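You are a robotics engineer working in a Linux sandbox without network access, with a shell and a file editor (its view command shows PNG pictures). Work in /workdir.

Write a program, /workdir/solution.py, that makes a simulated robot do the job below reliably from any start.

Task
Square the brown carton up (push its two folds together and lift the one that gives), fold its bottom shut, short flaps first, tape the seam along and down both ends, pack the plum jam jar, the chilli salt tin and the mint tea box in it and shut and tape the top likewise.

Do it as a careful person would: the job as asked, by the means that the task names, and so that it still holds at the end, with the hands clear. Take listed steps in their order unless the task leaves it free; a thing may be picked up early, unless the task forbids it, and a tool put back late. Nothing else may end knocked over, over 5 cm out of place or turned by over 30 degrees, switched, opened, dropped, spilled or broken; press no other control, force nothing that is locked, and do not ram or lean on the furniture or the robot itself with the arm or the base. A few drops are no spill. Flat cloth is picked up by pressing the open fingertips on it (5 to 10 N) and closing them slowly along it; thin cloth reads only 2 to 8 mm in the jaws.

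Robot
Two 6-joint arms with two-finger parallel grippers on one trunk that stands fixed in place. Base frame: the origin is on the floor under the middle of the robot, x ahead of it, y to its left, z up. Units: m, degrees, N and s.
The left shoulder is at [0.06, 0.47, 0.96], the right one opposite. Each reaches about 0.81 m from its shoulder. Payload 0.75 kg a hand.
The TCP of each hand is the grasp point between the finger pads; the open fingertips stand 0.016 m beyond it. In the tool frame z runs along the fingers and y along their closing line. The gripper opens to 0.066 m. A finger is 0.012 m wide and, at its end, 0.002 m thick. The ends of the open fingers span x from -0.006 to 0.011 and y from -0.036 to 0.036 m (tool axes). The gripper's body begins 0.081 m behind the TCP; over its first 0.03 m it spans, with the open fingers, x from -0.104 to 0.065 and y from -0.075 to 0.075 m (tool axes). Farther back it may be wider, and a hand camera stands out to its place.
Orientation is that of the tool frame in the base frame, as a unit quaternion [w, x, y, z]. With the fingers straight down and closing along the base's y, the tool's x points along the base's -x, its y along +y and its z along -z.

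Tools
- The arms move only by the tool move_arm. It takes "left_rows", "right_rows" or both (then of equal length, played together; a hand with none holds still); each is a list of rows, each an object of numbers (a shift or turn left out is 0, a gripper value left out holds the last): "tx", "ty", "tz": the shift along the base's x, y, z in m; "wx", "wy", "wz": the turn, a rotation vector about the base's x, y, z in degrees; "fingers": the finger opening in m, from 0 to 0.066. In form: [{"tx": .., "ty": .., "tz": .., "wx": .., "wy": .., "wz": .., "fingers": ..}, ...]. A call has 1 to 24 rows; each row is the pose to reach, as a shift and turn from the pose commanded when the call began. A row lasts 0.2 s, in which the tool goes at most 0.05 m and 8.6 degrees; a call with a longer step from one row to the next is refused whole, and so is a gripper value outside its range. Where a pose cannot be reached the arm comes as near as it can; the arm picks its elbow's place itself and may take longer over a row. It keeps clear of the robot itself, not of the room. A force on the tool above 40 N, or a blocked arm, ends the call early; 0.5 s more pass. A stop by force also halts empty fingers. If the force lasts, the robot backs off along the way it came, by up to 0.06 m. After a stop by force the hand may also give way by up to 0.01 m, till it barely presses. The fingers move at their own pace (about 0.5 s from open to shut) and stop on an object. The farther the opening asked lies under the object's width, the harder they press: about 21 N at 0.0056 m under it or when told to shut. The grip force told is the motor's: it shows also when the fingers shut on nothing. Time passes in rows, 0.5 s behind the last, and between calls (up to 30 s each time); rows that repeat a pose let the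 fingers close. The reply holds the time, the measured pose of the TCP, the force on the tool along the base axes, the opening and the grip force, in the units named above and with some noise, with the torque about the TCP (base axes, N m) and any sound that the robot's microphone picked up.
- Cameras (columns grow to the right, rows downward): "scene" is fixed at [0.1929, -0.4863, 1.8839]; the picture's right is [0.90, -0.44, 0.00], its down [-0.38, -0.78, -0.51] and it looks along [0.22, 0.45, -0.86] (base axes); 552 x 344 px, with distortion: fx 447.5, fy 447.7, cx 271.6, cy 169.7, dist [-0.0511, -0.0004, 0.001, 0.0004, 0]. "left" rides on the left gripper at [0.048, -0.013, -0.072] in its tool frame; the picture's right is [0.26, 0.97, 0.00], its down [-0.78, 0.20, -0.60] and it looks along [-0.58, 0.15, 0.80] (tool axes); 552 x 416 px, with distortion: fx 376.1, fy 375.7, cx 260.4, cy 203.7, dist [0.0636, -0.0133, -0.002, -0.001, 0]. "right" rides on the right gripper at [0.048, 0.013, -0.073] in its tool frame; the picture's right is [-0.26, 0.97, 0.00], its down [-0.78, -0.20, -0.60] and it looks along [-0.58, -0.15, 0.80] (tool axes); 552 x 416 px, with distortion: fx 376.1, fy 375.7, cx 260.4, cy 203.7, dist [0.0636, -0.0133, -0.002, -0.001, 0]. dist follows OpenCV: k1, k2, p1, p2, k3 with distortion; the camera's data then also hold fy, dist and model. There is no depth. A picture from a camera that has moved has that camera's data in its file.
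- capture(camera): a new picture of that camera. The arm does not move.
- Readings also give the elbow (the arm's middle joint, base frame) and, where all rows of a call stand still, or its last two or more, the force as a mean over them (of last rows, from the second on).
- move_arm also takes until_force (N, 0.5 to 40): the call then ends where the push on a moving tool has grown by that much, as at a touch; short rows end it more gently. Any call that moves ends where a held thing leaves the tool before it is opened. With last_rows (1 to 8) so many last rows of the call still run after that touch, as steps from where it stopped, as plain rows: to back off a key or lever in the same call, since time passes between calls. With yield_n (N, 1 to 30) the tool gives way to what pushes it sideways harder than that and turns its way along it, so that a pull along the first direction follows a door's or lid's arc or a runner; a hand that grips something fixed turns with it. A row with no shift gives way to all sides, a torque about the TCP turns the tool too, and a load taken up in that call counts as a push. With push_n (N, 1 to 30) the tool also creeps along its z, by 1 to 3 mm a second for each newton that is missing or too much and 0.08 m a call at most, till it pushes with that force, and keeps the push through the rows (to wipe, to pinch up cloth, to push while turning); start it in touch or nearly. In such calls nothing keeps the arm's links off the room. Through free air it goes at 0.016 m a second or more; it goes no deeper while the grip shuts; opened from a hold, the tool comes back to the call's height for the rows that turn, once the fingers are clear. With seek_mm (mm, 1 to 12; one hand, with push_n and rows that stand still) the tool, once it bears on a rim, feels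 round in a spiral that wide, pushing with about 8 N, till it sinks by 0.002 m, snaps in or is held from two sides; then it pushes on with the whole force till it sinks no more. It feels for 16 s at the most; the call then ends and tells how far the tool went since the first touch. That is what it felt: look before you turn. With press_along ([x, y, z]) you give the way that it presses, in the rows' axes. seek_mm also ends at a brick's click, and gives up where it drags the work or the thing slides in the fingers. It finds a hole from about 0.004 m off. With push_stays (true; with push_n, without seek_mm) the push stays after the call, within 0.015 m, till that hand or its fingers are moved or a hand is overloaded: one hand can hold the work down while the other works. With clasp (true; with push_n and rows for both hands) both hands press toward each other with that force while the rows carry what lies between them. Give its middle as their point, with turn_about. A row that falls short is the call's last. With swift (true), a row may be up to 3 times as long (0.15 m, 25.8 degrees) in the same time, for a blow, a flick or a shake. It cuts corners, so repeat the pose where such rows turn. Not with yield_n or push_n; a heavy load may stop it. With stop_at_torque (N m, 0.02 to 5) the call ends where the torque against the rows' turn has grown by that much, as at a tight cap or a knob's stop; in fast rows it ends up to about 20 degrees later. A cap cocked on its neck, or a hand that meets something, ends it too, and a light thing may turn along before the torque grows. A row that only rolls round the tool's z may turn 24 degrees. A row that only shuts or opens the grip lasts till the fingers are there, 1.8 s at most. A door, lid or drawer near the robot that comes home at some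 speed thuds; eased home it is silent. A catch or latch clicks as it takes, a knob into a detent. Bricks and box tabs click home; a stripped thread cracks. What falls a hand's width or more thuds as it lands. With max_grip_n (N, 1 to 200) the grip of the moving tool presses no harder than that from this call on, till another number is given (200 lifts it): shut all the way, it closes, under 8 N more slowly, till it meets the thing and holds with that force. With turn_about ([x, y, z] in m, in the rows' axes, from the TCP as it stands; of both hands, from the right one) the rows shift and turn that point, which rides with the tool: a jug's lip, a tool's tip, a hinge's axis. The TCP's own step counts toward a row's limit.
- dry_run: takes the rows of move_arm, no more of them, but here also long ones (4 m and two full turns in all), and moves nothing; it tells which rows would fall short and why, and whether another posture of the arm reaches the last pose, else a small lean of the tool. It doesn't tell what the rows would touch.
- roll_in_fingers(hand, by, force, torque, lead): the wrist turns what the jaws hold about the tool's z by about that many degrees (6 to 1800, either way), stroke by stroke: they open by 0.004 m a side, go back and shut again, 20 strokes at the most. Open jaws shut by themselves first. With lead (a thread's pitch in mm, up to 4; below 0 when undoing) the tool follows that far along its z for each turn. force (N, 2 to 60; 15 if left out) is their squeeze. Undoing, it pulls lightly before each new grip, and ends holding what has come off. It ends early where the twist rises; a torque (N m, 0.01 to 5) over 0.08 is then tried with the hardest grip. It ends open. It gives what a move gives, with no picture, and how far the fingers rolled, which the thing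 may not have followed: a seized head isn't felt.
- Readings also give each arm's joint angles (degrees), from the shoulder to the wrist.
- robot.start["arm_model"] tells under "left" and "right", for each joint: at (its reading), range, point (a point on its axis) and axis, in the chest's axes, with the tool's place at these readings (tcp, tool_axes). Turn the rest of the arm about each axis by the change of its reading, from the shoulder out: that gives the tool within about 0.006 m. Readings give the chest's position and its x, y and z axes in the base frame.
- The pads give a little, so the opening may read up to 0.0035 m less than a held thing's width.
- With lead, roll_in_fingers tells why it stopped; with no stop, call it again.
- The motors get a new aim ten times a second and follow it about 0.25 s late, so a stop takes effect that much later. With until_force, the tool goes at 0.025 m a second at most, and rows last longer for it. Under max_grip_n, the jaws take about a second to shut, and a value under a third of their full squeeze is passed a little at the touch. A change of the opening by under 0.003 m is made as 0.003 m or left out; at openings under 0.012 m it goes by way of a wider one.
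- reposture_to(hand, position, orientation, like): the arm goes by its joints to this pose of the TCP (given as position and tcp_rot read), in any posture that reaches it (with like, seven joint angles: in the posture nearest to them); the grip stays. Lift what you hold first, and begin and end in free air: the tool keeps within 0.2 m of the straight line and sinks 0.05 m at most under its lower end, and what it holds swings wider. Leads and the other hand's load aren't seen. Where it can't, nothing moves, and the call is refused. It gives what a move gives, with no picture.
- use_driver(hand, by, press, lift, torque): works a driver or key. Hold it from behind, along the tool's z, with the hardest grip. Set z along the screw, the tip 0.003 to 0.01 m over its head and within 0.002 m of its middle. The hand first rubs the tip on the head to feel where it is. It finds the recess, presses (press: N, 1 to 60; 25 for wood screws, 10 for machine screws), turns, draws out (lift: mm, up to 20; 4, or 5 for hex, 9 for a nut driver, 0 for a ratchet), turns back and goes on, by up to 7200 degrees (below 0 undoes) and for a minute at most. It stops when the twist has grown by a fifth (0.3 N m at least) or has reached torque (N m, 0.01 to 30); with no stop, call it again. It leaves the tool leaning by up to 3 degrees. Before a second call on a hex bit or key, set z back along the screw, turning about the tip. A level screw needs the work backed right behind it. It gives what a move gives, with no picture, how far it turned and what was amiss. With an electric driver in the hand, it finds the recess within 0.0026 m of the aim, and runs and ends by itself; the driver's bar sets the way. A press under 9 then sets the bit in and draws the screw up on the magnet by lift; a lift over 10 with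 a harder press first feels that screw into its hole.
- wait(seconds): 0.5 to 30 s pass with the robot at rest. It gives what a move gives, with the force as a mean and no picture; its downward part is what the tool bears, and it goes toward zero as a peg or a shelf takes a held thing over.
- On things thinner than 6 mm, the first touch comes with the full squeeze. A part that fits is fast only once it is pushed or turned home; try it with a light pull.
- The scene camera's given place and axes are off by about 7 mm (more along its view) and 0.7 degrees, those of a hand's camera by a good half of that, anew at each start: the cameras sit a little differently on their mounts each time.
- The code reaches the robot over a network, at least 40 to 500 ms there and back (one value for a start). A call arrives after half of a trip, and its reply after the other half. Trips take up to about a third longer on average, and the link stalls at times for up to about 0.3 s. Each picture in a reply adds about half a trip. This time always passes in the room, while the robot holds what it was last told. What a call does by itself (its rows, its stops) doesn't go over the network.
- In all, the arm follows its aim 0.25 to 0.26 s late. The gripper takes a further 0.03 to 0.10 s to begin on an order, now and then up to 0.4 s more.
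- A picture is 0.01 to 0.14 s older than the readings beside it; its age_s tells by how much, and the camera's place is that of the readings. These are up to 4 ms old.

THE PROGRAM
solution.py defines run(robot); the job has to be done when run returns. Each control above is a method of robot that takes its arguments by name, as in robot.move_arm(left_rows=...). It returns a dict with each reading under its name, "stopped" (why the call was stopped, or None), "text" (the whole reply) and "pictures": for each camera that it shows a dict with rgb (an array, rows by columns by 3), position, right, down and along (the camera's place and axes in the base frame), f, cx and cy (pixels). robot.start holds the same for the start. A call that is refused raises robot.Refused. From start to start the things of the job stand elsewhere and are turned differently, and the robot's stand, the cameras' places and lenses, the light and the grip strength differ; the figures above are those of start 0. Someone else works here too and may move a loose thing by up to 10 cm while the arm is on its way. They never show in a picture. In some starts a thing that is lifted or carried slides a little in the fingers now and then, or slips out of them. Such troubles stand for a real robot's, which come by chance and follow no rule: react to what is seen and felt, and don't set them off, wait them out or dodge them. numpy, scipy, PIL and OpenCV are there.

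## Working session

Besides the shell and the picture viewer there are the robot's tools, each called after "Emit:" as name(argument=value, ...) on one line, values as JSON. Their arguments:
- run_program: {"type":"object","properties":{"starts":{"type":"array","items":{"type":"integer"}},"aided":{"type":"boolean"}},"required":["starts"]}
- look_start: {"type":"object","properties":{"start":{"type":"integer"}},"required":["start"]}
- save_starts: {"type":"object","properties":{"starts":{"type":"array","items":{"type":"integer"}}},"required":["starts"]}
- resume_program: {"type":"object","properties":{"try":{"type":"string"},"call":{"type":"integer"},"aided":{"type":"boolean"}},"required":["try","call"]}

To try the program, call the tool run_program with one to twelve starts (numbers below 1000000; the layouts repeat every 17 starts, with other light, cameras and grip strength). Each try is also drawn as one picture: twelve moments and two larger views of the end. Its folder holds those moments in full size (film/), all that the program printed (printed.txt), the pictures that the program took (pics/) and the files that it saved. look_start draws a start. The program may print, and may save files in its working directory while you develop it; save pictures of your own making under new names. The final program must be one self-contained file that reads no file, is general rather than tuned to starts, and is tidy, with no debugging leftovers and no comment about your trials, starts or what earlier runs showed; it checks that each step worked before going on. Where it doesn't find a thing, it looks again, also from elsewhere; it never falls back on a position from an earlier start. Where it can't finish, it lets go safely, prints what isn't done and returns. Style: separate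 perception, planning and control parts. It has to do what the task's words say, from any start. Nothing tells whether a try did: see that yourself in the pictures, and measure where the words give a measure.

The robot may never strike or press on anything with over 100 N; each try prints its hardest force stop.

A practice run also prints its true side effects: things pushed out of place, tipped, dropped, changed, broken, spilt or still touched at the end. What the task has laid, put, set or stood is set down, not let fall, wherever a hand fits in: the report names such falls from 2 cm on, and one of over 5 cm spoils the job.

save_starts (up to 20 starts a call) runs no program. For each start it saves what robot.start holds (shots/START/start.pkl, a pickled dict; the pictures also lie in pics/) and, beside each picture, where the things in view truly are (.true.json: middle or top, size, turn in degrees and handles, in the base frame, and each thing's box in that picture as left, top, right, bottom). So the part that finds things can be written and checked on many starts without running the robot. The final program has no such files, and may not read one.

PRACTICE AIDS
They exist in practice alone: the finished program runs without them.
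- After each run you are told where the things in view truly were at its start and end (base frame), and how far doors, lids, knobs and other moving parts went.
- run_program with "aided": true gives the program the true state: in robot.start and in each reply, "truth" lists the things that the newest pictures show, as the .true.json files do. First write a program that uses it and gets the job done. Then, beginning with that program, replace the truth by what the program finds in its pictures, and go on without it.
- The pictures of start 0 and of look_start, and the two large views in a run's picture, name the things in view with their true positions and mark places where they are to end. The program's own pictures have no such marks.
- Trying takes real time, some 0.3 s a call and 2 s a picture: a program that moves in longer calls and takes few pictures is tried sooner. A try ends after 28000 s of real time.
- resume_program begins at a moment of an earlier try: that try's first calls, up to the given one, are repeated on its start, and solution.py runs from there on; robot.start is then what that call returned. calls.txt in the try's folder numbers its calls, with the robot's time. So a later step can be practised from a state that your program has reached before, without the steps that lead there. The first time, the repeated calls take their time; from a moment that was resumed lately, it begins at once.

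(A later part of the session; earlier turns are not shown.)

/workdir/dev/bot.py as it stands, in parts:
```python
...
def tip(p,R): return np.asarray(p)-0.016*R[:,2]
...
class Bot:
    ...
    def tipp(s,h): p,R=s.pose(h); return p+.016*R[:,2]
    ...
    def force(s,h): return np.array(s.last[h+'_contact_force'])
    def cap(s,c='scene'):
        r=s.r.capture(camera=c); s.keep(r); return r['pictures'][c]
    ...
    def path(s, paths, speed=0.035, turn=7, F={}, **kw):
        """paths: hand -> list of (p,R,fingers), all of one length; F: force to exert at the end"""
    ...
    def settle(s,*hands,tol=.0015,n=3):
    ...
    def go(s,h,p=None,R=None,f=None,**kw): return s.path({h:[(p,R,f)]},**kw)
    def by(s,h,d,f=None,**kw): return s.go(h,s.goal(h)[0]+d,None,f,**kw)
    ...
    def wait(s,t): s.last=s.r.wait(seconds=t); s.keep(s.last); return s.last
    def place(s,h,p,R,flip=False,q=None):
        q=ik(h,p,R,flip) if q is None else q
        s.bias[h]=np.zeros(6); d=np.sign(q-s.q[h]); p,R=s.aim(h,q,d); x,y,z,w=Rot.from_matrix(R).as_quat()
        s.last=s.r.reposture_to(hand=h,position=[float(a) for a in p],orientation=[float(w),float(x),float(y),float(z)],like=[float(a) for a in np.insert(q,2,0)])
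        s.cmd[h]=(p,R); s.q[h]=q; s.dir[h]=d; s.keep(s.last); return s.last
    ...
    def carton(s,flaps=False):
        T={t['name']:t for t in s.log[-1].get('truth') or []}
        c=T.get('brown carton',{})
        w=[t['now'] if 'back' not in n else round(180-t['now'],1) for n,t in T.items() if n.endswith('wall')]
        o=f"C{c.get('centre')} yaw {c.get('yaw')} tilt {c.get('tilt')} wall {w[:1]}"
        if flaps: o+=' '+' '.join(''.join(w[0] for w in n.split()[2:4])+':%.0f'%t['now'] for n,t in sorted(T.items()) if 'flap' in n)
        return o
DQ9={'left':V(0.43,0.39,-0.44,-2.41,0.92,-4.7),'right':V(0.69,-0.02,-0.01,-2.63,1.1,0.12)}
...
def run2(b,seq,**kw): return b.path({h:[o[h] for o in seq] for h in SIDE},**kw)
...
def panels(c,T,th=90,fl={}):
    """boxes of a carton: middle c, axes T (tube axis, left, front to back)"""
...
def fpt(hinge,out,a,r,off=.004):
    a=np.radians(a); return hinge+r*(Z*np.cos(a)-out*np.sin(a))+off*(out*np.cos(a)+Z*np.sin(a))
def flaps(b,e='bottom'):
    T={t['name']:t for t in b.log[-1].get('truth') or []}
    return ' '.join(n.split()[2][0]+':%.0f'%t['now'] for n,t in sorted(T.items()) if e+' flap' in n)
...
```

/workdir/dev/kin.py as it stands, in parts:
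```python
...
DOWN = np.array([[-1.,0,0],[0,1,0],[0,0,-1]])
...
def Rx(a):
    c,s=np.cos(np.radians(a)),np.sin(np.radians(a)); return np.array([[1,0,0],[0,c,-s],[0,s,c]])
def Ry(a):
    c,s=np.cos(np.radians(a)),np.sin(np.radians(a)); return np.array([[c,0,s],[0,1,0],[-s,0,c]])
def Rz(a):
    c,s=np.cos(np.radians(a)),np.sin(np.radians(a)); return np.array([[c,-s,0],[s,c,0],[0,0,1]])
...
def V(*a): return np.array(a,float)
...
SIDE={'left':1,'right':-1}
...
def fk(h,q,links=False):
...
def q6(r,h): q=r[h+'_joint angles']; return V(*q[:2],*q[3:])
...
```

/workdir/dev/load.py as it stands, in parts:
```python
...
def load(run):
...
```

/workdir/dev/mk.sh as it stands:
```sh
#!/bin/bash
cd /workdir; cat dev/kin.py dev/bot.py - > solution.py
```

View /workdir/runs/056_start9/film.png

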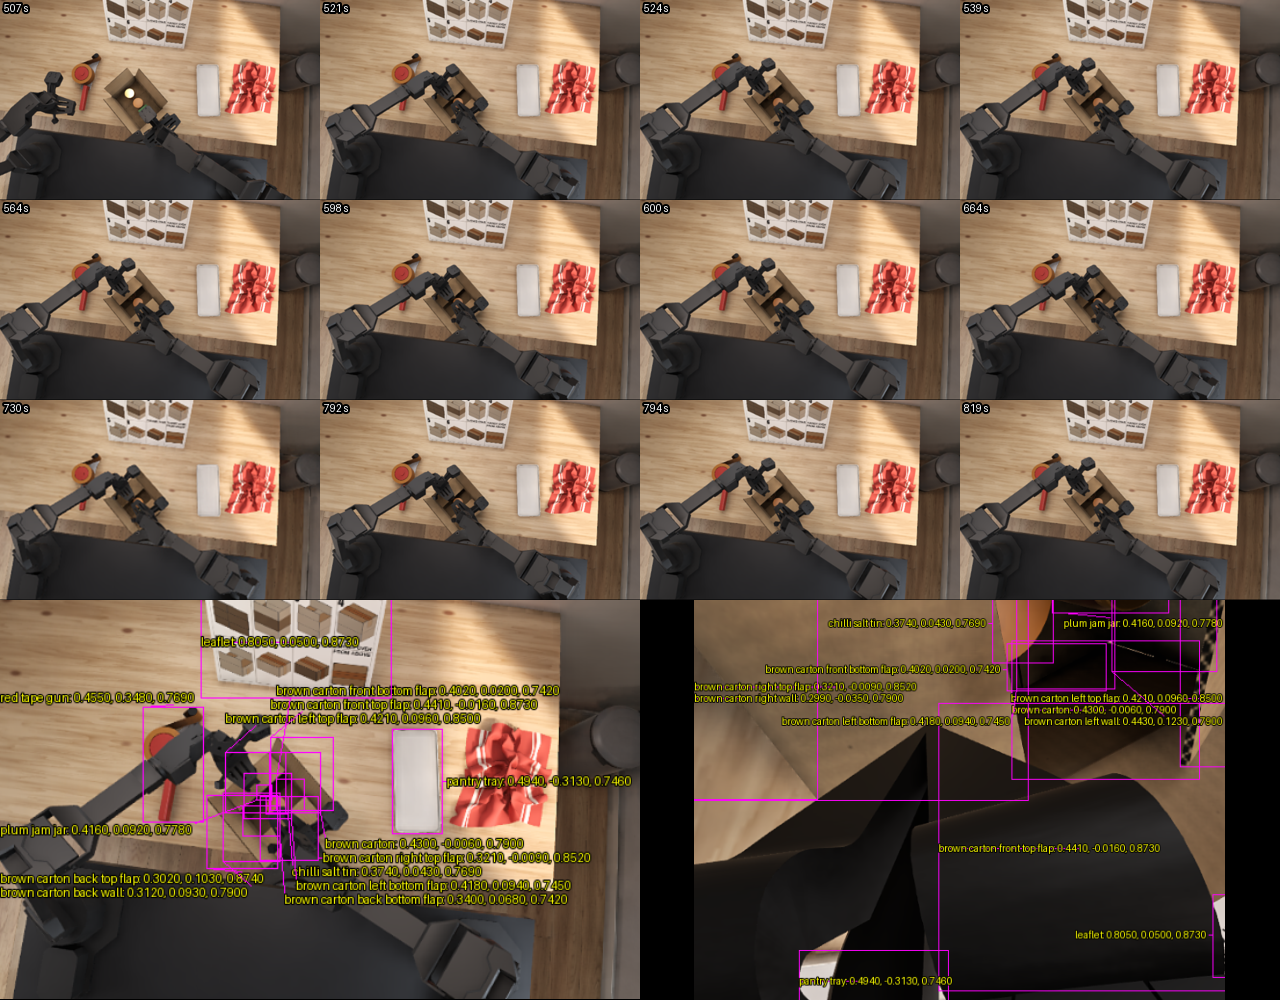

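```bash
cd /workdir; cat >> dev/bot.py <<'EOF'
def closeU(b,c,A,a0,end,lean=10):
    W=lambda *a:c+A@V(*a); s=A[:,1]; n=A[:,0]; N=.03
    def tell(t): b.cap(); print(t,flaps(b,end),b.carton()[:36],[(A.T@b.force(h)).round() for h in SIDE],[(A.T@(b.tipp(h)-c)*1e3).round() for h in SIDE])
    RR=A@Rx(lean)@Ry(5)@DOWN; RL=A@Rx(-42)@Rz(-90)@DOWN
    def sf(a,r=.052,off=.002,up=0,N=.012):
        return {L:(tip(fpt(W(N,.107,.0445+up),s,a,r,off+.002),RL),RL,0),R:(fpt(W(N,-.107,.0445+up),-s,a,r,off)-RR@V(0,-.033,.016),RR,.066)}
    o=sf(a0,.052,.024,.045)
    for h in SIDE: b.place(h,*o[h][:2])
    run2(b,[o,sf(a0,.052,.022,.03)]); b.settle(L,R); run2(b,[sf(a0,.052,.02)]); b.settle(L,R); b.obst=[p for p in b.obst if p[3] not in('lb','rb')]
    run2(b,[sf(a) for a in np.linspace(a0,104,10)],speed=.012,F={L:-2*Z,R:-2*Z}); b.wait(2); tell('down')
    far=lambda l,z:(W(N,l,.0445+z)-RR@V(0,.033,.016),RR,.066)
    run2(b,[{L:sf(104,.04,N=-.005)[L],R:far(.046,-.004)}],speed=.008,F={L:-5*Z,R:-3*Z})
    b.go(R,*far(.046,-.014),speed=.005,F={R:-9*Z}); tell('U')
    b.by(L,.03*s+.03*Z); b.by(L,.04*s+.07*Z); tell('left off')
    def lf(h,a,r=.06,off=.005,t=38,up=0,l=-20,at=0):
        out=-SIDE[h]*n; Rr=A@Rx(l)@Ry(-SIDE[h]*t)@DOWN
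        return (tip(fpt(c+out*.077+at*s+V(0,0,.0485+up),out,a,r,off),Rr),Rr,0)
    b.go(L,W(-.13,.13,.17),A@Rx(-32)@Ry(-20)@Rz(-45)@DOWN); b.go(L,*lf(L,a0,.06,.028,45,up=.03,at=.02)); b.go(L,*lf(L,a0,.06,.014,45,at=.02)); b.settle(L); b.obst=[p for p in b.obst if p[3]!='bb']
    b.path({L:[lf(L,a,t=45,at=.02) for a in np.linspace(a0,30,5)]},speed=.012); tell('long30')
    b.path({L:[lf(L,a,np.interp(a,[30,90],[.06,.048]),t=45,at=.02) for a in np.linspace(30,90,5)[1:]]},speed=.012,F={L:-6*Z}); tell('long90')
    b.go(R,*far(.046,.04),speed=.012); b.go(R,*far(.02,.11)); tell('right off')
    b.go(R,*lf(R,a0,.06,.03,30,.05,12)); b.go(R,*lf(R,a0,.06,.014,30,0,12)); b.settle(R); b.obst=[]
    b.path({R:[lf(R,a,.06,t=35,l=12) for a in np.linspace(a0,90,9)]},speed=.012,F={R:-4*Z}); b.wait(8); tell('both')
    run2(b,[{L:lf(L,a,.05,t=45,at=.02),R:lf(R,a,.06,t=35,l=12)} for a in (70,50,30)],speed=.012); tell('released')
EOF
dev/mk.sh <<'EOF'
@guarded
def run(robot,S):
    b=S['b']=Bot(robot,DQ9,'054_start9'); b.f={L:.066,R:0.066}
    c=V(.371,.044,.7905); A=Rz(-42); shut=dict(lt=90,rt=90,ft=90,bt=90)
    b.obst=panels(c,A@Ry(90),fl=shut|dict(lb=-24,rb=-24,fb=-22,bb=-22))
    closeU(b,c,A,-25,'top',10)
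EOF
python3 dev/mock.py 9 054
```

```text
MOCK: t=524 line 418 close r-mount-bb:2
MOCK: jump left [ 44.  -9. 139.  83.  15. -65.] [ 50.  -7. 141. 110.   7. -82.]
MOCK: jump left [ 50.  -7. 141. 110.   7. -82.] [  50.   -1.  140.  137.   11. -110.]
MOCK: t=534 line 418 close l-finger-fb:-1
MOCK: t=536 line 418 close l-finger-fb:-2 l-mount-fb:2
mock done, t=559
```

```bash
cd /workdir; python3 - <<'EOF'
import re
s=open('dev/bot.py').read()
i=s.rindex('def closeU')
t=s[i:].replace("N=.03\n","N=.026\n").replace("Ry(5)@DOWN","Ry(3)@DOWN").replace("!='bb']","!='fb']").replace("t=45","t=33").replace(",45,",",33,").replace("l=-20","l=-14")
open('dev/bot.py','w').write(s[:i]+t)
EOF
dev/mk.sh <<'EOF'
@guarded
def run(robot,S):
    b=S['b']=Bot(robot,DQ9,'054_start9'); b.f={L:.066,R:0.066}
    c=V(.371,.044,.7905); A=Rz(-42); shut=dict(lt=90,rt=90,ft=90,bt=90)
    b.obst=panels(c,A@Ry(90),fl=shut|dict(lb=-24,rb=-24,fb=-22,bb=-22))
    closeU(b,c,A,-25,'top',10)
EOF
python3 dev/mock.py 9 054
```

```text
MOCK: t=536 line 418 close l-r-hands:3
MOCK: t=538 line 418 close l-r-hands:3
MOCK: t=540 line 418 close l-r-hands:3
mock done, t=559
```

```bash
cd /workdir; python3 - <<'EOF'
s=open('dev/bot.py').read()
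i=s.rindex('def closeU')
t=s[i:].replace("np.interp(a,[30,90],[.06,.048]),t=33,at=.02) for a in np.linspace(30,90,5)[1:]]},speed=.012,F={L:-6*Z}); tell('long90')","np.interp(a,[30,60],[.055,.04]),t=36,at=.025) for a in np.linspace(30,75,4)[1:]]},speed=.012,F={L:-3*Z}); tell('long75')")
t=t.replace("b.go(R,*far(.02,.11)); tell('right off')","b.go(R,*far(.02,.11)); b.path({L:[lf(L,a,.055,t=33,at=.01) for a in (80,90)]},speed=.012,F={L:-7*Z}); tell('right off')").replace("lf(L,a,.05,t=33,at=.02)","lf(L,a,.055,t=33,at=.01)")
open('dev/bot.py','w').write(s[:i]+t)
EOF
dev/mk.sh <<'EOF'
@guarded
def run(robot,S):
    b=S['b']=Bot(robot,DQ9,'054_start9'); b.f={L:.066,R:0.066}
    c=V(.371,.044,.7905); A=Rz(-42); shut=dict(lt=90,rt=90,ft=90,bt=90)
    b.obst=panels(c,A@Ry(90),fl=shut|dict(lb=-24,rb=-24,fb=-22,bb=-22))
    closeU(b,c,A,-25,'top',10)
EOF
python3 dev/mock.py 9 054
```

```text
MOCK: t=536 line 418 close l-r-hands:15
MOCK: t=537 line 418 close l-r-hands:14
MOCK: t=539 line 418 close l-r-hands:13
MOCK: t=540 line 418 close l-r-hands:2
mock done, t=559
```

```bash
cd /workdir; python3 - <<'EOF'
s=open('dev/bot.py').read()
i=s.rindex('def closeU')
t=s[i:].replace("b.go(R,*far(.046,.04),speed=.012); b.go(R,*far(.02,.11));","b.by(R,.04*Z+.012*n-.004*s,speed=.012); b.by(R,.075*Z+.04*n-.04*s,0.);")
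open('dev/bot.py','w').write(s[:i]+t)
EOF
dev/mk.sh <<'EOF'
@guarded
def run(robot,S):
    b=S['b']=Bot(robot,DQ9,'054_start9'); b.f={L:.066,R:0.066}
    c=V(.371,.044,.7905); A=Rz(-42); shut=dict(lt=90,rt=90,ft=90,bt=90)
    b.obst=panels(c,A@Ry(90),fl=shut|dict(lb=-24,rb=-24,fb=-22,bb=-22))
    closeU(b,c,A,-25,'top',10)
EOF
python3 dev/mock.py 9 054
```

```text
MOCK: t=536 line 418 close l-r-hands:15
mock done, t=559
```

Emit:
resume_program(try="054_start9", call=290, aided=true)

```text
start 9: the program ran to its end; ended at 584 s after 43 calls; force stops 0; side effects: carton back top is still touched; carton front top is still touched; picture: runs/057_start9/film.png
truly, at the start (base frame, m): brown carton middle [0.415, 0.07, 0.742], turned -90.0 degrees; plum jam jar middle [0.583, -0.303, 0.775], turned 97.0 degrees; brown carton inside top [0.372, 0.07, 0.818], turned -90.0 degrees; chilli salt tin middle [0.494, -0.313, 0.77], turned 97.0 degrees; mint tea box middle [0.404, -0.324, 0.777], turned 97.0 degrees; brown carton left bottom flap middle [0.332, 0.1, 0.748], turned to 0.0 degrees (shut 90.0, open 0.0); brown carton front bottom flap middle [0.328, 0.07, 0.742], turned to 0.0 degrees (shut 90.0, open 0.0); brown carton left wall middle [0.415, 0.1, 0.748], turned to 2.0 degrees (shut 90.0, open 0.0); pantry tray middle [0.494, -0.313, 0.746], turned 97.0 degrees; brown carton right wall middle [0.414, -0.11, 0.744], turned to 2.0 degrees (shut 90.0, open 0.0); brown carton left top flap middle [0.497, 0.1, 0.748], turned to 0.0 degrees (shut 90.0, open 0.0); brown carton front top flap middle [0.501, 0.07, 0.742], turned to 0.0 degrees (shut 90.0, open 0.0); brown carton back wall middle [0.414, -0.08, 0.751], turned to 178.0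 degrees (shut 90.0, open 0.0); brown carton back bottom flap middle [0.328, -0.08, 0.751], turned to 0.0 degrees (shut 90.0, open 0.0); brown carton back top flap middle [0.501, -0.08, 0.751], turned to 0.0 degrees (shut 90.0, open 0.0); red tape gun middle [0.456, 0.35, 0.769], turned 0.0 degrees
truly, at the end (base frame, m): plum jam jar middle [0.419, 0.082, 0.778], turned 140.0 degrees; chilli salt tin middle [0.38, 0.032, 0.77], turned 140.0 degrees; brown carton back top flap middle [0.342, 0.057, 0.854], turned to 65.2 degrees (shut 90.0, open 0.0); brown carton front top flap middle [0.416, 0.004, 0.864], turned to 48.0 degrees (shut 90.0, open 0.0); brown carton right top flap middle [0.332, -0.02, 0.835], turned to 89.0 degrees (shut 90.0, open 0.0); brown carton left top flap middle [0.421, 0.085, 0.835], turned to 88.6 degrees (shut 90.0, open 0.0); brown carton back wall middle [0.315, 0.079, 0.79], turned to 92.5 degrees (shut 90.0, open 0.0); brown carton right wall middle [0.309, -0.05, 0.79], turned to 87.5 degrees (shut 90.0, open 0.0); brown carton left wall middle [0.444, 0.115, 0.79], turned to 87.5 degrees (shut 90.0, open 0.0); red tape gun middle [0.455, 0.348, 0.769], turned 0.0 degrees; pantry tray middle [0.494, -0.313, 0.746], turned 97.0 degrees; leaflet middle [0.805, 0.05, 0.873], turned -90.0 degrees
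truly, parts that move: brown carton left bottom flap turns from 90 (shut) to 0 (open) degrees: 0 at the start, 0 to 89.9 on the way, 89.7 at the end; brown carton front bottom flap turns from 90 (shut) to 0 (open) degrees: 0 at the start, 0 to 90.2 on the way, 90 at the end; brown carton left wall turns from 90 (shut) to 0 (open) degrees: 2 at the start, 2 to 87.5 on the way, 87.5 at the end; brown carton right wall turns from 90 (shut) to 0 (open) degrees: 2 at the start, 2 to 87.5 on the way, 87.5 at the end; brown carton left top flap turns from 90 (shut) to 0 (open) degrees: 0 at the start, -25.1 to 109.7 on the way, 88.6 at the end; brown carton front top flap turns from 90 (shut) to 0 (open) degrees: 0 at the start, -32.1 to 80.3 on the way, 48 at the end; brown carton back wall turns from 90 (shut) to 0 (open) degrees: 178 at the start, 92.5 to 178 on the way, 92.5 at the end; brown carton back bottom flap turns from 90 (shut) to 0 (open) degrees: 0 at the start, 0 to 90.2 on the way, 90 at the end
down b:-21 f:-24 l:105 r:100 C[0.43, -0.006, 0.79] yaw -132.0 til [array([-1., -2.,  4.]), array([-1., -1.,  4.])] [array([12., 52., 39.]), array([  9., -24.,  44.])]
U b:-21 f:-24 l:110 r:102 C[0.43, -0.006, 0.79] yaw -132.0 til [array([ 4., -1.,  2.]), array([-0.,  2., 10.])] [array([-5., 62., 37.]), array([23., 10., 20.])]
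left off b:-21 f:-24 l:110 r:102 C[0.43, -0.006, 0.79] yaw -132.0 til [array([ 1.,  0., -2.]), array([-1.,  2.,  8.])] [array([ -5., 135., 139.]), array([23., 10., 20.])]
long30 b:26 f:-24 l:110 r:102 C[0.43, -0.006, 0.79] yaw -132.0 til [array([-7.,  0.,  2.]), array([-0.,  1.,  7.])] [array([-56.,  15., 102.]), array([23., 10., 20.])]
long75 b:66 f:-24 l:110 r:102 C[0.43, -0.006, 0.79] yaw -132.0 til [array([-4., -1.,  9.]), array([-1.,  2.,  6.])] [array([-38.,  19.,  71.]), array([23., 10., 20.])]
right off b:90 f:-24 l:90 r:90 C[0.437, -0.014, 0.79] yaw -130.0 ti [array([-8.,  3., 13.]), array([-1.,  5.,  0.])] [array([-24.,  12.,  55.]), array([ 77., -33., 142.])]
both b:90 f:80 l:90 r:90 C[0.438, -0.014, 0.79] yaw -129.0 ti [array([-9.,  2., 12.]), array([  8., -13.,  24.])] [array([-23.,  12.,  55.]), array([-11., -11.,  51.])]
released b:65 f:48 l:89 r:89 C[0.438, -0.014, 0.79] yaw -129.0 ti [array([ 3.,  0., -1.]), array([-2., -2.,  0.])] [array([-52.,  11., 101.]), array([ -3., -12.,  82.])]
```

```bash
cd /workdir; python3 - <<'EOF'
exec(open('dev/kin.py').read()); exec(open('dev/bot.py').read())
Lg=pickle.load(open('runs/057_start9/log.pkl','rb'))
c=V(.371,.044,.7905); A=Rz(-42)
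for r in Lg[-14:]:
    if 't' not in r or 'right_position' not in r: continue
    q=q6(r,'right')+DQ9['right']; g=r['state']['q']['right']
    p,Rr=fk('right',q); pg,Rg=fk('right',g)
    print(r['t'],q.round(1),(q-g).round(1),(A.T@(p+.016*Rr[:,2]-c)*1e3).round(),(A.T@(pg+.016*Rg[:,2]-c)*1e3).round(),(A.T@V(*r['right_contact_force'])).round(),r['state']['bias']['right'].round(1))
EOF
ls runs/057_start9/pics; tail -12 runs/057_start9/calls.txt
```

```text
556.0 [54.5 50.  47.5  2.1 72.3 95.5] [ 0.  -0.  -0.1  0.1  0.1 -0.2] [37.  9. 65.] [38. 10. 65.] [-1.  1. -2.] [ 0.  -0.3  0.1 -0.1  0.   0.1]
557.7 [50.7 35.6 59.1  2.7 75.3 92. ] [ 0.1 -0.1 -0.2  0.   0.4  0.2] [ 77. -31. 142.] [ 78. -30. 140.] [-0.  6.  0.] [ 0.  -0.3  0.1 -0.1  0.   0.1]
559.2 [50.6 35.4 59.5  2.7 75.1 91.9] [ 0.  -0.3  0.2  0.   0.2  0.1] [ 78. -32. 142.] [ 78. -30. 140.] [-1.  5.  0.] [ 0.  -0.3  0.1 -0.1  0.   0.1]
561.6 [35.2 48.4 41.2 31.4 86.4 73.2] [-0.1 -0.4  0.1 -0.5  0.   0.2] [132.  -1. 142.] [130.  -0. 140.] [-1. -7.  0.] [ 0.  -0.3  0.1 -0.1  0.   0.1]
563.0 [35.1 47.4 49.6 32.9 78.7 69.2] [-1.6 -1.4  0.2  0.4  0.1 -0.6] [130.   0. 111.] [115.   0.  97.] [ 8. -2. 13.] [ 0.  -0.3  0.1 -0.1  0.   0.1]
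564.1 [34.9 48.  48.6 32.  79.  70.3] [-1.8 -0.8 -0.8 -0.5  0.4  0.5] [136.   2. 108.] [115.   0.  97.] [  7. -13.  13.] [ 1.3  0.8 -0.1 -0.5 -0.1  0.6]
565.4 [34.9 47.7 49.3 32.3 78.3 69.8] [-1.8 -1.1 -0.1 -0.2 -0.3 -0. ] [135.   2. 108.] [115.   0.  97.] [14. -7. 23.] [ 2.8  1.5  0.5 -0.1 -0.4  0.2]
566.5 [34.9 47.6 49.4 32.7 78.4 69.7] [-1.8 -1.2  0.   0.2 -0.2 -0.1] [134.   2. 109.] [115.   0.  97.] [14. -9. 26.] [ 4.2  2.3  0.6  0.  -0.2  0.2]
571.4 [47.6 50.2 57.9 39.4 69.2 69.7] [2.5 0.3 0.2 0.5 1.3 0.1] [-11. -11.  51.] [17.  0. 54.] [  6. -13.  23.] [ 4.2  2.3  0.6  0.  -0.2  0.2]
580.3 [47.7 50.2 57.8 39.4 69.2 69.7] [2.6 0.3 0.1 0.5 1.3 0.1] [-12. -10.  51.] [17.  0. 54.] [  8. -13.  24.] [ 4.2  2.3  0.6  0.  -0.2  0.2]
583.1 [46.7 49.3 53.2 37.9 75.8 71.9] [ 5.1  1.9  0.5  0.5 -0.1  0.3] [ -2. -12.  82.] [ 51.  -0. 103.] [-2. -2.  0.] [ 4.2  2.3  0.6  0.  -0.2  0.2]
342_right.json
342_right.png
355_scene.json
355_scene.png
358_scene.json
358_scene.png
361_scene.json
361_scene.png
369_scene.json
369_scene.png
371_scene.json
371_scene.png
375_scene.json
375_scene.png
383_scene.json
383_scene.png
385_scene.json
385_scene.png
322 559.2 s move_arm
323 559.7 s capture
324 561.6 s move_arm
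325 563.0 s move_arm
326 564.1 s move_arm
327 565.4 s move_arm
328 566.5 s move_arm
329 571.4 s move_arm
330 580.3 s wait
331 580.7 s capture
332 583.1 s move_arm
333 583.5 s capture
```

View /workdir/runs/057_start9/film.png

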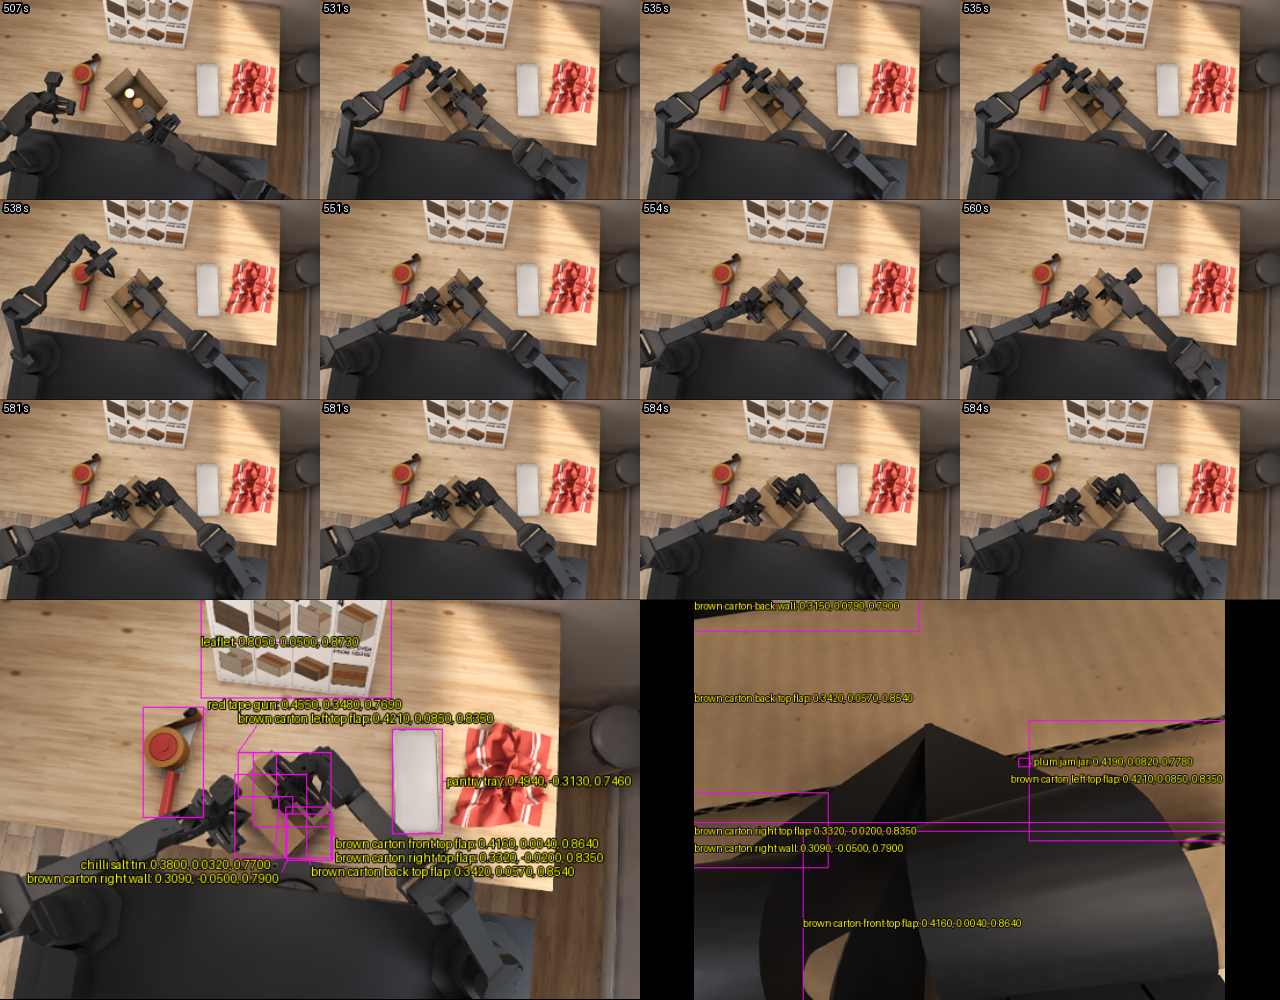

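```bash
cd /workdir; for r in 042 044 045; do echo "== $r"; sed -n '/@guarded/,$p' runs/${r}_start9/solution.py; cut -c1-260 runs/${r}_start9/printed.txt; done
```

```text
== 042
@guarded
def run(robot,S):
    b=S['b']=Bot(robot,DQ9,'037_start9'); b.f={L:0,R:0}
    c=V(.357,.027,.9145); A=Rz(-47.3); W=lambda *a:c+A@V(*a); s=A[:,1]
    b.obst=panels(c-.0505*Z,A@Ry(90),fl=dict(lb=90,rb=90,fb=53,bb=50))+things(b)
    RH=A@Ry(62)@DOWN; bar=lambda n,l,z,f=.04:(W(n,l,z)-RH@V(-.003,0,.016),RH,f)
    b.go2((b.goal(L)[0]+A@V(-.06,0,.05),None,0),(b.goal(R)[0]+A@V(.05,0,.05),None,0))
    b.go(L,V(.30,.33,1.0),DOWN); b.obst=b.obst[:12]; pickgun(b,False); inhand(b); b.cap(L)
    b.go(R,*bar(-.025,.03,.07)); b.settle(R); b.obst=panels(c-.0505*Z,A@Ry(90),fl=dict(lb=90,rb=90,fb=90,bb=90))
    b.go(R,*bar(-.02,.03,0),speed=.01,F={R:-9*Z})
    def G(pts,**k): gunpath(b,[(W(0,l,z),lam) for l,z,lam in pts],s,**k)
    def tell(t): b.cap(); print(t,b.last['t'],gunstate(b,c,A),flaps(b),b.truth['brown carton']['centre'])
    b.by(L,V(-.04,0,.12)); jgo(b,L,*GT(W(-.05,-.15,.06),gunR(s,0))); G([(-.15,.02,0),(-.14,-.045,0)]); b.settle(L); inhand(b); b.cap(L); tell('before')
    for f in (3,5,7,9,12): G([(-.1205,-.045,0)],speed=.005,F={L:f*s}); tell('wall%d'%f)
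    G([(-.1205,-.005,0)],speed=.008,F={L:12*s}); tell('edge')
inhand [-0.1979  0.0362 -0.0063] rel 51.6 yaw 0.7
inhand [-0.1992  0.0313 -0.0047] rel 51.0 yaw 0.0
before 196.7 roller [-146.  -46.] n 1/1 lean 0 F [ 1. -1. -2.] w 21.8 b:87 f:90 l:90 r:92 [0.311, 0.084, 0.864]
wall3 200.6 roller [-120.  -44.] n 2/1 lean 0 F [ 6. -5. -2.] w 21.8 b:87 f:90 l:90 r:92 [0.311, 0.084, 0.864]
wall5 202.4 roller [-121.  -44.] n 3/1 lean 1 F [ 5. -7. -2.] w 22.0 b:87 f:90 l:90 r:92 [0.311, 0.084, 0.864]
wall7 204.2 roller [-119.  -44.] n 3/2 lean 2 F [ 5. -6. -4.] w 22.1 b:87 f:90 l:90 r:92 [0.311, 0.084, 0.864]
   ! 205.9 ['heard: rip']
wall9 205.9 roller [-119.  -46.] n 6/4 lean 4 F [ 5. -7. -2.] w 22.9 b:87 f:90 l:90 r:92 [0.311, 0.084, 0.864]
wall12 207.9 roller [-110.  -46.] n 10/8 lean 5 F [ 7. -8. -2.] w 23.2 b:87 f:90 l:90 r:92 [0.319, 0.088, 0.864]
   ! 210.5 ['heard: rip']
edge 210.5 roller [-105.    1.] n 11/7 lean 4 F [-5. -2. -4.] w 23.2 b:87 f:90 l:90 r:92 [0.32, 0.088, 0.864]
== 044
@guarded
def run(robot,S):
    b=S['b']=Bot(robot,DQ9,'042_start9'); b.f={L:0,R:.04}
    c=V(.3725,.0315,.9145); A=Rz(-45); W=lambda *a:c+A@V(*a); s=A[:,1]
    RH=A@Ry(62)@DOWN; bar=lambda n,l,z,f=.04:(W(n,l,z)-RH@V(-.003,0,.016),RH,f)
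    b.obst=panels(c-.0505*Z,A@Ry(90),fl=dict(lb=90,rb=90,fb=90,bb=90))
    def G(pts,**k): gunpath(b,[(W(0,l,z),lam) for l,z,lam in pts],s,**k)
    def tell(t): b.cap(); print(t,b.last['t'],gunstate(b,c,A),flaps(b),b.truth['brown carton']['centre'])
    G([(-.1205,.012,0)],speed=.005,F={L:3*s}); tell('corner')
    G([(-.115,.022,0),(-.100,.022,0)],speed=.005); tell('over')
    G([(-.100,.012,0)],speed=.005,F={L:-8*Z}); tell('down')
    G([(-.08,.012,0)],speed=.006,F={L:-10*Z}); tell('top')
    G([(-.045,.012,0)],speed=.006,F={L:-10*Z}); tell('top')
    b.by(R,V(0,0,.01)); b.by(R,V(0,-.03,.05),speed=.012); tell('free')
    b.by(R,V(.0,-.14,0)); b.cap(R)
    G([(.0,.012,8)],speed=.008,F={L:-10*Z}); tell('top')
    G([(.05,.012,20)],speed=.008,F={L:-10*Z}); tell('top')
    G([(.095,.012,35)],speed=.008,F={L:-10*Z}); tell('top')
    b.go(R,*bar(-.02,-.05,.05)); b.cap(R); b.go(R,*bar(-.02,-.05,0),speed=.01,F={R:-12*Z}); tell('hold')
    G([(.105,.012,40)],speed=.005,F={L:-10*Z}); tell('end')
    G([(.11,.016,45)],speed=.005); G([(.127,.012,52),(.127,-.008,60)],speed=.005,turn=3); tell('over')
    G([(.1205,-.008,60)],speed=.005,F={L:-7*s}); tell('press')
    G([(.1205,-.05,60)],speed=.008,F={L:-7*s}); tell('wall')
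    for l in (.15,.18,.21):
        G([(l,-.05,60)],speed=.008); tell('away')
corner 213.1 roller [-112.   14.] n 5/3 lean 0 F [-5.  4. -8.] w 22.0 b:87 f:90 l:90 r:92 [0.32, 0.088, 0.864]
over 215.9 roller [-106.   19.] n 1/1 lean 1 F [ 7. -4. -1.] w 22.0 b:87 f:90 l:90 r:92 [0.32, 0.088, 0.864]
down 218.1 roller [-103.   11.] n -2/-1 lean 0 F [ 5. -3.  5.] w 21.8 b:90 f:90 l:90 r:92 [0.32, 0.088, 0.864]
top 220.5 roller [-88.  11.] n -5/-4 lean 0 F [ 5. -3.  6.] w 21.8 b:90 f:90 l:90 r:92 [0.32, 0.088, 0.864]
   ! 223.3 ['heard: rip']
top 223.3 roller [-53.  11.] n -4/-4 lean 0 F [ 3. -3.  6.] w 21.8 b:90 f:90 l:90 r:92 [0.32, 0.088, 0.864]
free 227.3 roller [-54.  11.] n -4/-4 lean 1 F [ 4. -3.  6.] w 21.8 b:90 f:90 l:90 r:92 [0.32, 0.088, 0.864]
   ! 233.3 ['heard: rip, rip']
top 233.3 roller [-10.  11.] n -4/-2 lean 9 F [ 3. -2.  6.] w 21.8 b:90 f:90 r:92 [0.32, 0.088, 0.864]
   ! 237.3 ['heard: rip']
top 237.3 roller [32. 11.] n -2/0 lean 23 F [-3. -1.  5.] w 22.0 b:90 f:90 l:90 r:92 [0.32, 0.088, 0.864]
   ! 241.5 ['heard: rip, rip']
top 241.5 roller [79. 11.] n -1/1 lean 38 F [-3. -3.  1.] w 22.0 b:90 f:90 l:90 r:92 [0.32, 0.088, 0.864]
hold 246.5 roller [78. 11.] n -1/1 lean 38 F [-3. -2.  0.] w 22.0 b:90 f:90 l:90 r:92 [0.32, 0.088, 0.864]
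end 249.3 roller [88. 12.] n -0/1 lean 43 F [-4. -3.  0.] w 22.0 b:90 f:90 l:90 r:92 [0.32, 0.088, 0.864]
over 256.4 roller [115.   5.] n 4/2 lean 62 F [-4. -3. -5.] w 21.8 b:90 f:90 l:90 r:92 [0.32, 0.088, 0.864]
   ! 258.4 ['heard: rip']
press 258.4 roller [114.   6.] n 3/3 lean 60 F [ 5.  9. -2.] w 22.0 b:90 f:90 l:90 r:92 [0.32, 0.088, 0.864]
wall 261.2 roller [116.   2.] n 3/5 lean 66 F [ 2. 12. 10.] w 22.1 b:90 f:90 l:90 r:92 [0.316, 0.091, 0.864]
away 263.6 roller [147. -36.] n 0/8 lean 61 F [-5. -5. -4.] w 22.0 b:90 f:90 l:90 r:92 [0.318, 0.09, 0.864]
away 266.0 roller [175. -37.] n -1/8 lean 60 F [-5. -6. -5.] w 22.0 b:90 f:90 l:90 r:92 [0.318, 0.09, 0.864]
   ! 268.4 ['heard: snap']
away 268.4 roller [205. -37.] n -1/8 lean 60 F [-5. -7. -4.] w 22.0 b:90 f:90 l:90 r:92 [0.318, 0.09, 0.864]
== 045
@guarded
def run(robot,S):
    b=S['b']=Bot(robot,DQ9,'044_start9'); b.f={L:0,R:.04}
    c=V(.3725,.0315,.9145); A=Rz(-45); W=lambda *a:c+A@V(*a); s=A[:,1]
    b.obst=panels(c-.0505*Z,A@Ry(90),fl=dict(lb=90,rb=90,fb=90,bb=90))
    def G(pts,**k): gunpath(b,[(W(0,l,z),lam) for l,z,lam in pts],s,**k)
    def tell(t): b.cap(); print(t,b.last['t'],gunstate(b,c,A),'read',rollerread(b,c,A),b.truth['brown carton']['centre'])
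    G([(.128,.012,45)],speed=.005,F={L:-8*Z}); tell('end')
    G([(.138,.004,52),(.138,-.010,62)],speed=.005,turn=3); tell('over'); b.settle(L); tell('settled')
    G([(.1205,-.010,62)],speed=.005,F={L:-5*s}); tell('press')
    G([(.1205,-.052,62)],speed=.006,F={L:-5*s}); tell('wall')
    G([(.15,-.052,62)],speed=.008)
    for k in range(1,6): G([(.15+k*.01,-.052+k*.018,62-4*k)],speed=.008); tell('away')
    b.obst=[]; b.by(L,V(-.04,.04,.04))
    b.by(R,V(0,0,.05)); b.by(R,V(0,-.15,0),f=.066)
    putgun(b,(.456,.35,.769),0)
    b.place(L,*view(L,W(0,.107,-.02),V(-.25,-.6,-.65),.25)); b.cap(L)
    b.place(R,*view(R,W(0,-.107,-.01),V(.35,.7,-.6),.24)); b.cap(R)
   ! 251.9 ['heard: rip']
end 251.9 roller [126.  -2.] n -1/0 lean 44 F [-4. -2. -6.] w 21.8 read [ -8. 129.  -1.] [0.32, 0.088, 0.864]
over 257.1 roller [129.   6.] n 6/4 lean 63 F [-4. -3. -4.] w 21.8 read [  5. 134.   5.] [0.32, 0.088, 0.864]
settled 260.0 roller [133. -11.] n 3/2 lean 62 F [ 5.  4. -4.] w 21.8 read [ -1. 137. -10.] [0.32, 0.088, 0.864]
   ! 262.4 ['heard: rip']
press 262.4 roller [119. -19.] n 1/1 lean 60 F [ 5.  8. -4.] w 22.1 read [ -4. 118. -12.] [0.319, 0.087, 0.864]
wall 265.4 roller [120. -60.] n 0/1 lean 59 F [ 1.  4. -3.] w 22.3 read [ -5. 117. -51.] [0.319, 0.087, 0.864]
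away 269.5 roller [162. -45.] n 2/1 lean 56 F [ 1.  0. -5.] w 22.3 read [ -3. 160. -37.] [0.319, 0.087, 0.864]
away 271.9 roller [175. -25.] n 3/1 lean 51 F [ 2.  3. -5.] w 22.3 read [ -2. 171. -19.] [0.319, 0.087, 0.864]
away 274.3 roller [187. -11.] n 2/2 lean 46 F [ 3.  4. -5.] w 22.3 read [ -2. 181.  -2.] [0.319, 0.087, 0.864]
away 276.7 roller [197.   9.] n 2/1 lean 43 F [ 0. -1. -7.] w 22.3 read [ -2. 192.  16.] [0.319, 0.087, 0.864]
   ! 279.3 ['heard: snap']
away 279.3 roller [209.  29.] n 2/1 lean 39 F [-6. -5. -8.] w 22.3 read [ -2. 203.  37.] [0.319, 0.087, 0.864]
gun {'name': 'red tape gun', 'centre': [0.455, 0.348, 0.769], 'size': [0.307, 0.125, 0.058], 'yaw': 0.0, 'tilt': 0, 'foot_top_z': [0.74, 0.798], 'handles': [[0.361, 0.332, 0.769]]}
gun {'name': 'red tape gun', 'centre': [0.455, 0.348, 0.769], 'size': [0.307, 0.125, 0.058], 'yaw': 0.0, 'tilt': 0, 'foot_top_z': [0.74, 0.798], 'handles': [[0.361, 0.332, 0.769]]}
```

```bash
cd /workdir; for r in 032 052 054; do echo "== $r"; sed -n '/@guarded/,$p' runs/${r}_start9/solution.py; cut -c1-200 runs/${r}_start9/printed.txt; done
```

```text
== 032
@guarded
def run(robot,S):
    b=S['b']=Bot(robot,DQ9); b.obst=things(b)
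    X=.4145; RL=Rx(-20)@DOWN; RR=Rx(15)@DOWN
    b.go2((V(X,.15,.86),RL,0),(V(X,-.13,.86),RR,0))
    P=lambda x,z,y=0:((tip(V(x,.13+y,z),RL),RL,0),(tip(V(x,-.11+y,z),RR),RR,0))
    b.go2(*P(X,.765)); b.settle(L,R); F={L:V(0,0,-4),R:V(0,0,-4)}
    b.go2(*P(X,.751),speed=.005,F=F); b.go2(*P(X+.06,.751,-.02),speed=.008,F=F); b.go2(*P(X+.06,.80)); b.cap()
    c=b.truth['brown carton']; print(b.carton()); A=Rz(c['yaw']+90); O=V(max(c['centre'][0],.465),c['centre'][1],0); W=lambda x,y,z:O+A@V(x,y,z)
    RL=A@Ry(-45)@frame([0,0,-1],x=[0,1,0]); xe=-.1195; yr=-.257; yp=.01
    def hook(p,t=18): RR=A@Rx(t)@DOWN; return (p-RR@V(0,-.025,.016),RR,.05)
    b.go2((tip(W(xe-.008,yp,.80),RL),RL,0),hook(W(-.04,yr-.01,.80)))
    b.go2((tip(W(xe-.008,yp,.765),RL),RL,0),hook(W(-.04,yr-.01,.765))); b.settle(L,R)
    b.go2((tip(W(xe-.008,yp,.7475),RL),RL,0),hook(W(-.04,yr-.01,.7415)),speed=.006)
    b.by(L,A@V(.010,0,0),speed=.004)
    b.by(L,V(0,0,-.002),F={L:V(0,0,-7)}); b.show('pin',L,c=1)
    def arc(a,h=0):
        c,s=np.cos(np.radians(a)),np.sin(np.radians(a)); t=np.interp(a,[45,100],[18,45]); m=np.radians(min(t-5,90-a)); d=np.interp(a,[30,80],[.0105,.02])
        return hook(W(-.04,-.105-.152*c-.002*s+d*np.sin(m),.747+.152*s-d*np.cos(m)+h),t)
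    def push(a): return {R:A@(V(-.3,1,0)+V(0,0,-.6)*min(a/60,1))*np.interp(a,[8,30,60],[5,3,2])}
    b.go(R,*arc(2),speed=.004,F=push(0)); b.show('under',L,R,c=0)
    a=2
    for top in (8,15,30,60,90):
        b.path({R:[arc(k) for k in np.linspace(a,top,4)[1:]]},speed=.006,F=push(top)); a=top
        b.cap(); b.show('a%d'%a,L,R,c=0)
    b.path({R:[arc(k) for k in np.linspace(90,135,8)[1:]]},speed=.01,F={R:V(0,1,-3)}); b.wait(13); b.cap(); b.show('over',L,R,c=0)
    b.by(L,V(0,0,.005)); b.by(L,V(-.018,0,.002),speed=.006); b.by(L,V(-.012,0,.07)); b.cap(); b.show("off",c=0)
    b.path({R:[arc(k) for k in np.linspace(135,78,8)[1:]]},speed=.012); b.by(R,V(0,-.02,.04)); b.cap(); b.show('rel',R,c=0)
C[0.47, 0.053, 0.742] yaw -90.0 tilt 0 wall [2.0]
pin t=24 | l tip[0.351 0.063 0.744] e[-1  0 -1] F[-2  2  8] C[0.474, 0.052, 0.742] yaw -91.0 tilt 0 wall [2.0] bb:0 bt:0 fb:-0 ft:0 lb:0 lt:0
under t=26 | l tip[0.352 0.063 0.744] e[-1  0 -1] F[-2  2  9] | r tip[ 0.427 -0.177  0.75 ] e[-3  1  1] F[-3 -6  3] C[0.475, 0.053, 0.742] yaw -91.0 tilt 0 wall [2.0]
a8 t=28 | l tip[0.352 0.063 0.744] e[-1  0 -1] F[-3  3  8] | r tip[ 0.427 -0.176  0.764] e[-2  1 -1] F[ 1 -3 -2] C[0.475, 0.053, 0.742] yaw -91.0 tilt 0 wall [7.3]
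a15 t=30 | l tip[0.352 0.063 0.744] e[-1  0 -1] F[-3  3 10] | r tip[ 0.428 -0.173  0.782] e[-2  0 -2] F[ 0 -3 -3] C[0.475, 0.053, 0.742] yaw -91.0 tilt 0 wall [14.2]
a30 t=34 | l tip[0.352 0.063 0.744] e[ 0  0 -1] F[-3  3  9] | r tip[ 0.428 -0.16   0.818] e[-1 -1 -2] F[ 1 -3 -3] C[0.475, 0.054, 0.742] yaw -91.0 tilt 0 wall [28.8]
a60 t=38 | l tip[0.353 0.064 0.744] e[ 0  1 -1] F[-3  3  9] | r tip[ 0.431 -0.104  0.875] e[ 1 -2  1] F[ 1 -2 -1] C[0.476, 0.055, 0.742] yaw -90.0 tilt 0 wall [59.7]
a90 t=42 | l tip[0.353 0.064 0.744] e[ 0  1 -1] F[-2  2 10] | r tip[ 0.431 -0.036  0.895] e[ 1 -2  0] F[-2 -3  0] C[0.476, 0.055, 0.742] yaw -90.0 tilt 0 wall [89.7]
over t=61 | l tip[0.353 0.064 0.744] e[ 1  1 -1] F[-1  2  9] | r tip[0.432 0.054 0.854] e[ 2 -4 -3] F[-3 -4  2] C[0.476, 0.055, 0.742] yaw -90.0 tilt 0 wall [135.0]
off t=66 C[0.475, 0.057, 0.742] yaw -91.0 tilt 0 wall [135.0]
rel t=72 | r tip[ 0.429 -0.081  0.93 ] e[-1  0  0] F[ 3  2 -2] C[0.474, 0.062, 0.742] yaw -92.0 tilt 0 wall [92.5]
== 052
@guarded
def run(robot,S):
    b=S['b']=Bot(robot,DQ9,'045_start9'); b.f={L:.066,R:.066}
    c=V(.3715,.031,.864); A=Rz(-45); shut=dict(lb=90,rb=90,fb=90,bb=90); pv=(48,-20,270)
    b.obst=panels(c,A@Ry(90),fl=shut)+things(b)
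    def tell(t): b.cap(); T=cpose(b); print(t,[(np.round(b.tipp(h),3),int((A.T@b.force(h))[1]),T.get(h+' wall')) for h in SIDE],b.carton()[-32:],b.q[L].round())
    F=lambda A,n=6:{h:-n*SIDE[h]*A[:,1] for h in SIDE}
    c=c-.014*Z
    o=over(c+.13*Z,A,0,30,.03,pv); b.place(L,*o[L][:2]); b.place(R,*o[R][:2],True)
    run2(b,[o,over(c,A,0,30,.016,pv)]); b.settle(L,R)
    run2(b,[over(c,A,0,30,.001,pv)],speed=.006,F=F(A)); b.obst=things(b); c=V(.355,.04,.85)
    run2(b,[over(c,A,0,30,.001,pv)],speed=.006,F=F(A)); tell('moved')
    Q=flipseq(c,pv,y1=-28,cm=V(.365,.03,0),ce=V(.372,.04,0))[2:]
    for k,(o,s) in enumerate(Q):
        run2(b,[o],speed=.01,turn=5,F=F(s[1]) if s[4]<.002 else {})
        if k in (1,5,9,10,11,14): tell(str(s[2:4]))
        if k==1 and type(robot).__name__!='Mock' and b.truth['brown carton']['centre'][2]<.872: return
    print(cpose(b),flaps(b,'top'))
moved [(array([0.438, 0.122, 0.85 ]), 8, [0.426, 0.122, 0.865]), (array([ 0.277, -0.039,  0.851]), -9, [0.282, -0.036, 0.864])] ] yaw -132.0 tilt 90 wall [87.5] [23. 55. 60. 54. 95. 58.]
(0, 10) [(array([0.434, 0.12 , 0.873]), 8, [0.425, 0.122, 0.889]), (array([ 0.275, -0.039,  0.874]), -5, [0.28, -0.036, 0.887])] ] yaw -132.0 tilt 90 wall [87.5] [ 21.  62.  55.  70. 106.  58.]
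(90, 0) [(array([0.419, 0.128, 0.899]), 4, [0.405, 0.13, 0.888]), (array([ 0.312, -0.069,  0.899]), -5, [0.306, -0.059, 0.898])] 6] yaw -118.0 tilt 3 wall [87.5] [ 18.  50.  85.  83.  97. -45.]
(180, -6) [(array([0.419, 0.129, 0.849]), 6, [0.428, 0.118, 0.834]), (array([ 0.314, -0.069,  0.849]), -5, [0.321, -0.067, 0.834])] ] yaw -120.0 tilt 90 wall [87.5] [  19.   53.   83.   79.   92. -137
(180, -10) [(array([0.444, 0.126, 0.825]), 2, [0.453, 0.114, 0.809]), (array([ 0.301, -0.046,  0.825]), -8, [0.309, -0.044, 0.81])] ] yaw -132.0 tilt 90 wall [87.5] [  19.   66.   57.   70.  101. -127
(180, -12) [(array([0.445, 0.126, 0.807]), 4, [0.453, 0.113, 0.792]), (array([ 0.301, -0.045,  0.807]), -6, [0.309, -0.044, 0.792])] ] yaw -133.0 tilt 90 wall [87.5] [  19.   68.   56.   68.  100. -12
(180, -30) [(array([0.464, 0.15 , 0.937]), -1, [0.453, 0.113, 0.79]), (array([ 0.279, -0.073,  0.939]), 0, [0.308, -0.044, 0.79])] ] yaw -133.0 tilt 90 wall [87.5] [  18.   48.   56.   55.  101. -113.
{'inside': None, 'left top flap': [0.453, 0.113, 0.872], 'right top flap': [0.309, -0.044, 0.872], 'left wall': [0.453, 0.113, 0.79], 'right wall': [0.308, -0.044, 0.79], 'back top flap': [0.322, 0.08
== 054
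@guarded
def run(robot,S):
    b=S['b']=Bot(robot,DQ9,'052_start9'); b.f={L:.066,R:0}
    c=V(.3805,.0345,.7905); A=Rz(-41.5); shut=dict(lt=90,rt=90,ft=90,bt=90); W=lambda *a:c+A@V(*a)
    b.obst=panels(c,A@Ry(90),fl=shut)+things(b)
    b.go2((b.goal(L)[0]+V(-.03,.03,.05),None,0),(b.goal(R)[0]+V(0,0,.05),None,0))
    splay(b,c,A); b.go2((V(.30,.30,1.02),DOWN,.066),(V(.33,-.15,1.0),Ry(-15)@DOWN,.066)); c,A=cnow(b,c,A)
    b.obst=panels(c,A@Ry(90),fl=shut|dict(lb=-20,rb=-20,fb=-20,bb=-20))
    pack(b,c,A,'plum jam jar',.064,25,15); c,A=cnow(b,c,A)
    pack(b,c,A,'mint tea box',-.058,-3,8); c,A=cnow(b,c,A)
    pack(b,c,A,'chilli salt tin',.002,12,12); print(flaps(b,'top')); b.cap(R)
b:0 f:1 l:-53 r:-51 C[0.438, -0.021, 0.79] yaw -134.0 tilt 90 wall [87.5]
b:-46 f:-50 l:-25 r:-24 C[0.43, -0.006, 0.79] yaw -132.0 tilt 90 wall [87.5]
b:-21 f:-24 l:-25 r:-24 C[0.43, -0.006, 0.79] yaw -132.0 tilt 90 wall [87.5]
plum jam jar w 0.0515 g 13.9 [ 0.7  1.4 -3.8]
  down t=432 | r tip[0.418 0.096 0.785] e[-1 -1  0] F[ 0 -2  1] 
   [  1.  64. -12.] [0.747, 0.809] 0 C[0.43, -0.006, 0.79] yaw -132.0 tilt 90 wall [87.5]
mint tea box w 0.0509 g 6.8 [ 0.6  0.6 -1.9]
  down t=466 | r tip[ 0.331 -0.001  0.786] e[ 0 -2 -2] F[-2 -1  1] 
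   [  4. -58. -10.] [0.747, 0.813] 0 C[0.43, -0.006, 0.79] yaw -132.0 tilt 90 wall [87.5]
chilli salt tin w 0.0493 g 12.7 [ 0.1  0.5 -2.2]
  down t=500 | r tip[0.374 0.046 0.769] e[ 0 -2 -2] F[-1  0  1] 
   [  3.   1. -20.] [0.744, 0.796] 0 C[0.43, -0.006, 0.79] yaw -132.0 tilt 90 wall [87.5]
b:-21 f:-24 l:-25 r:-24
```

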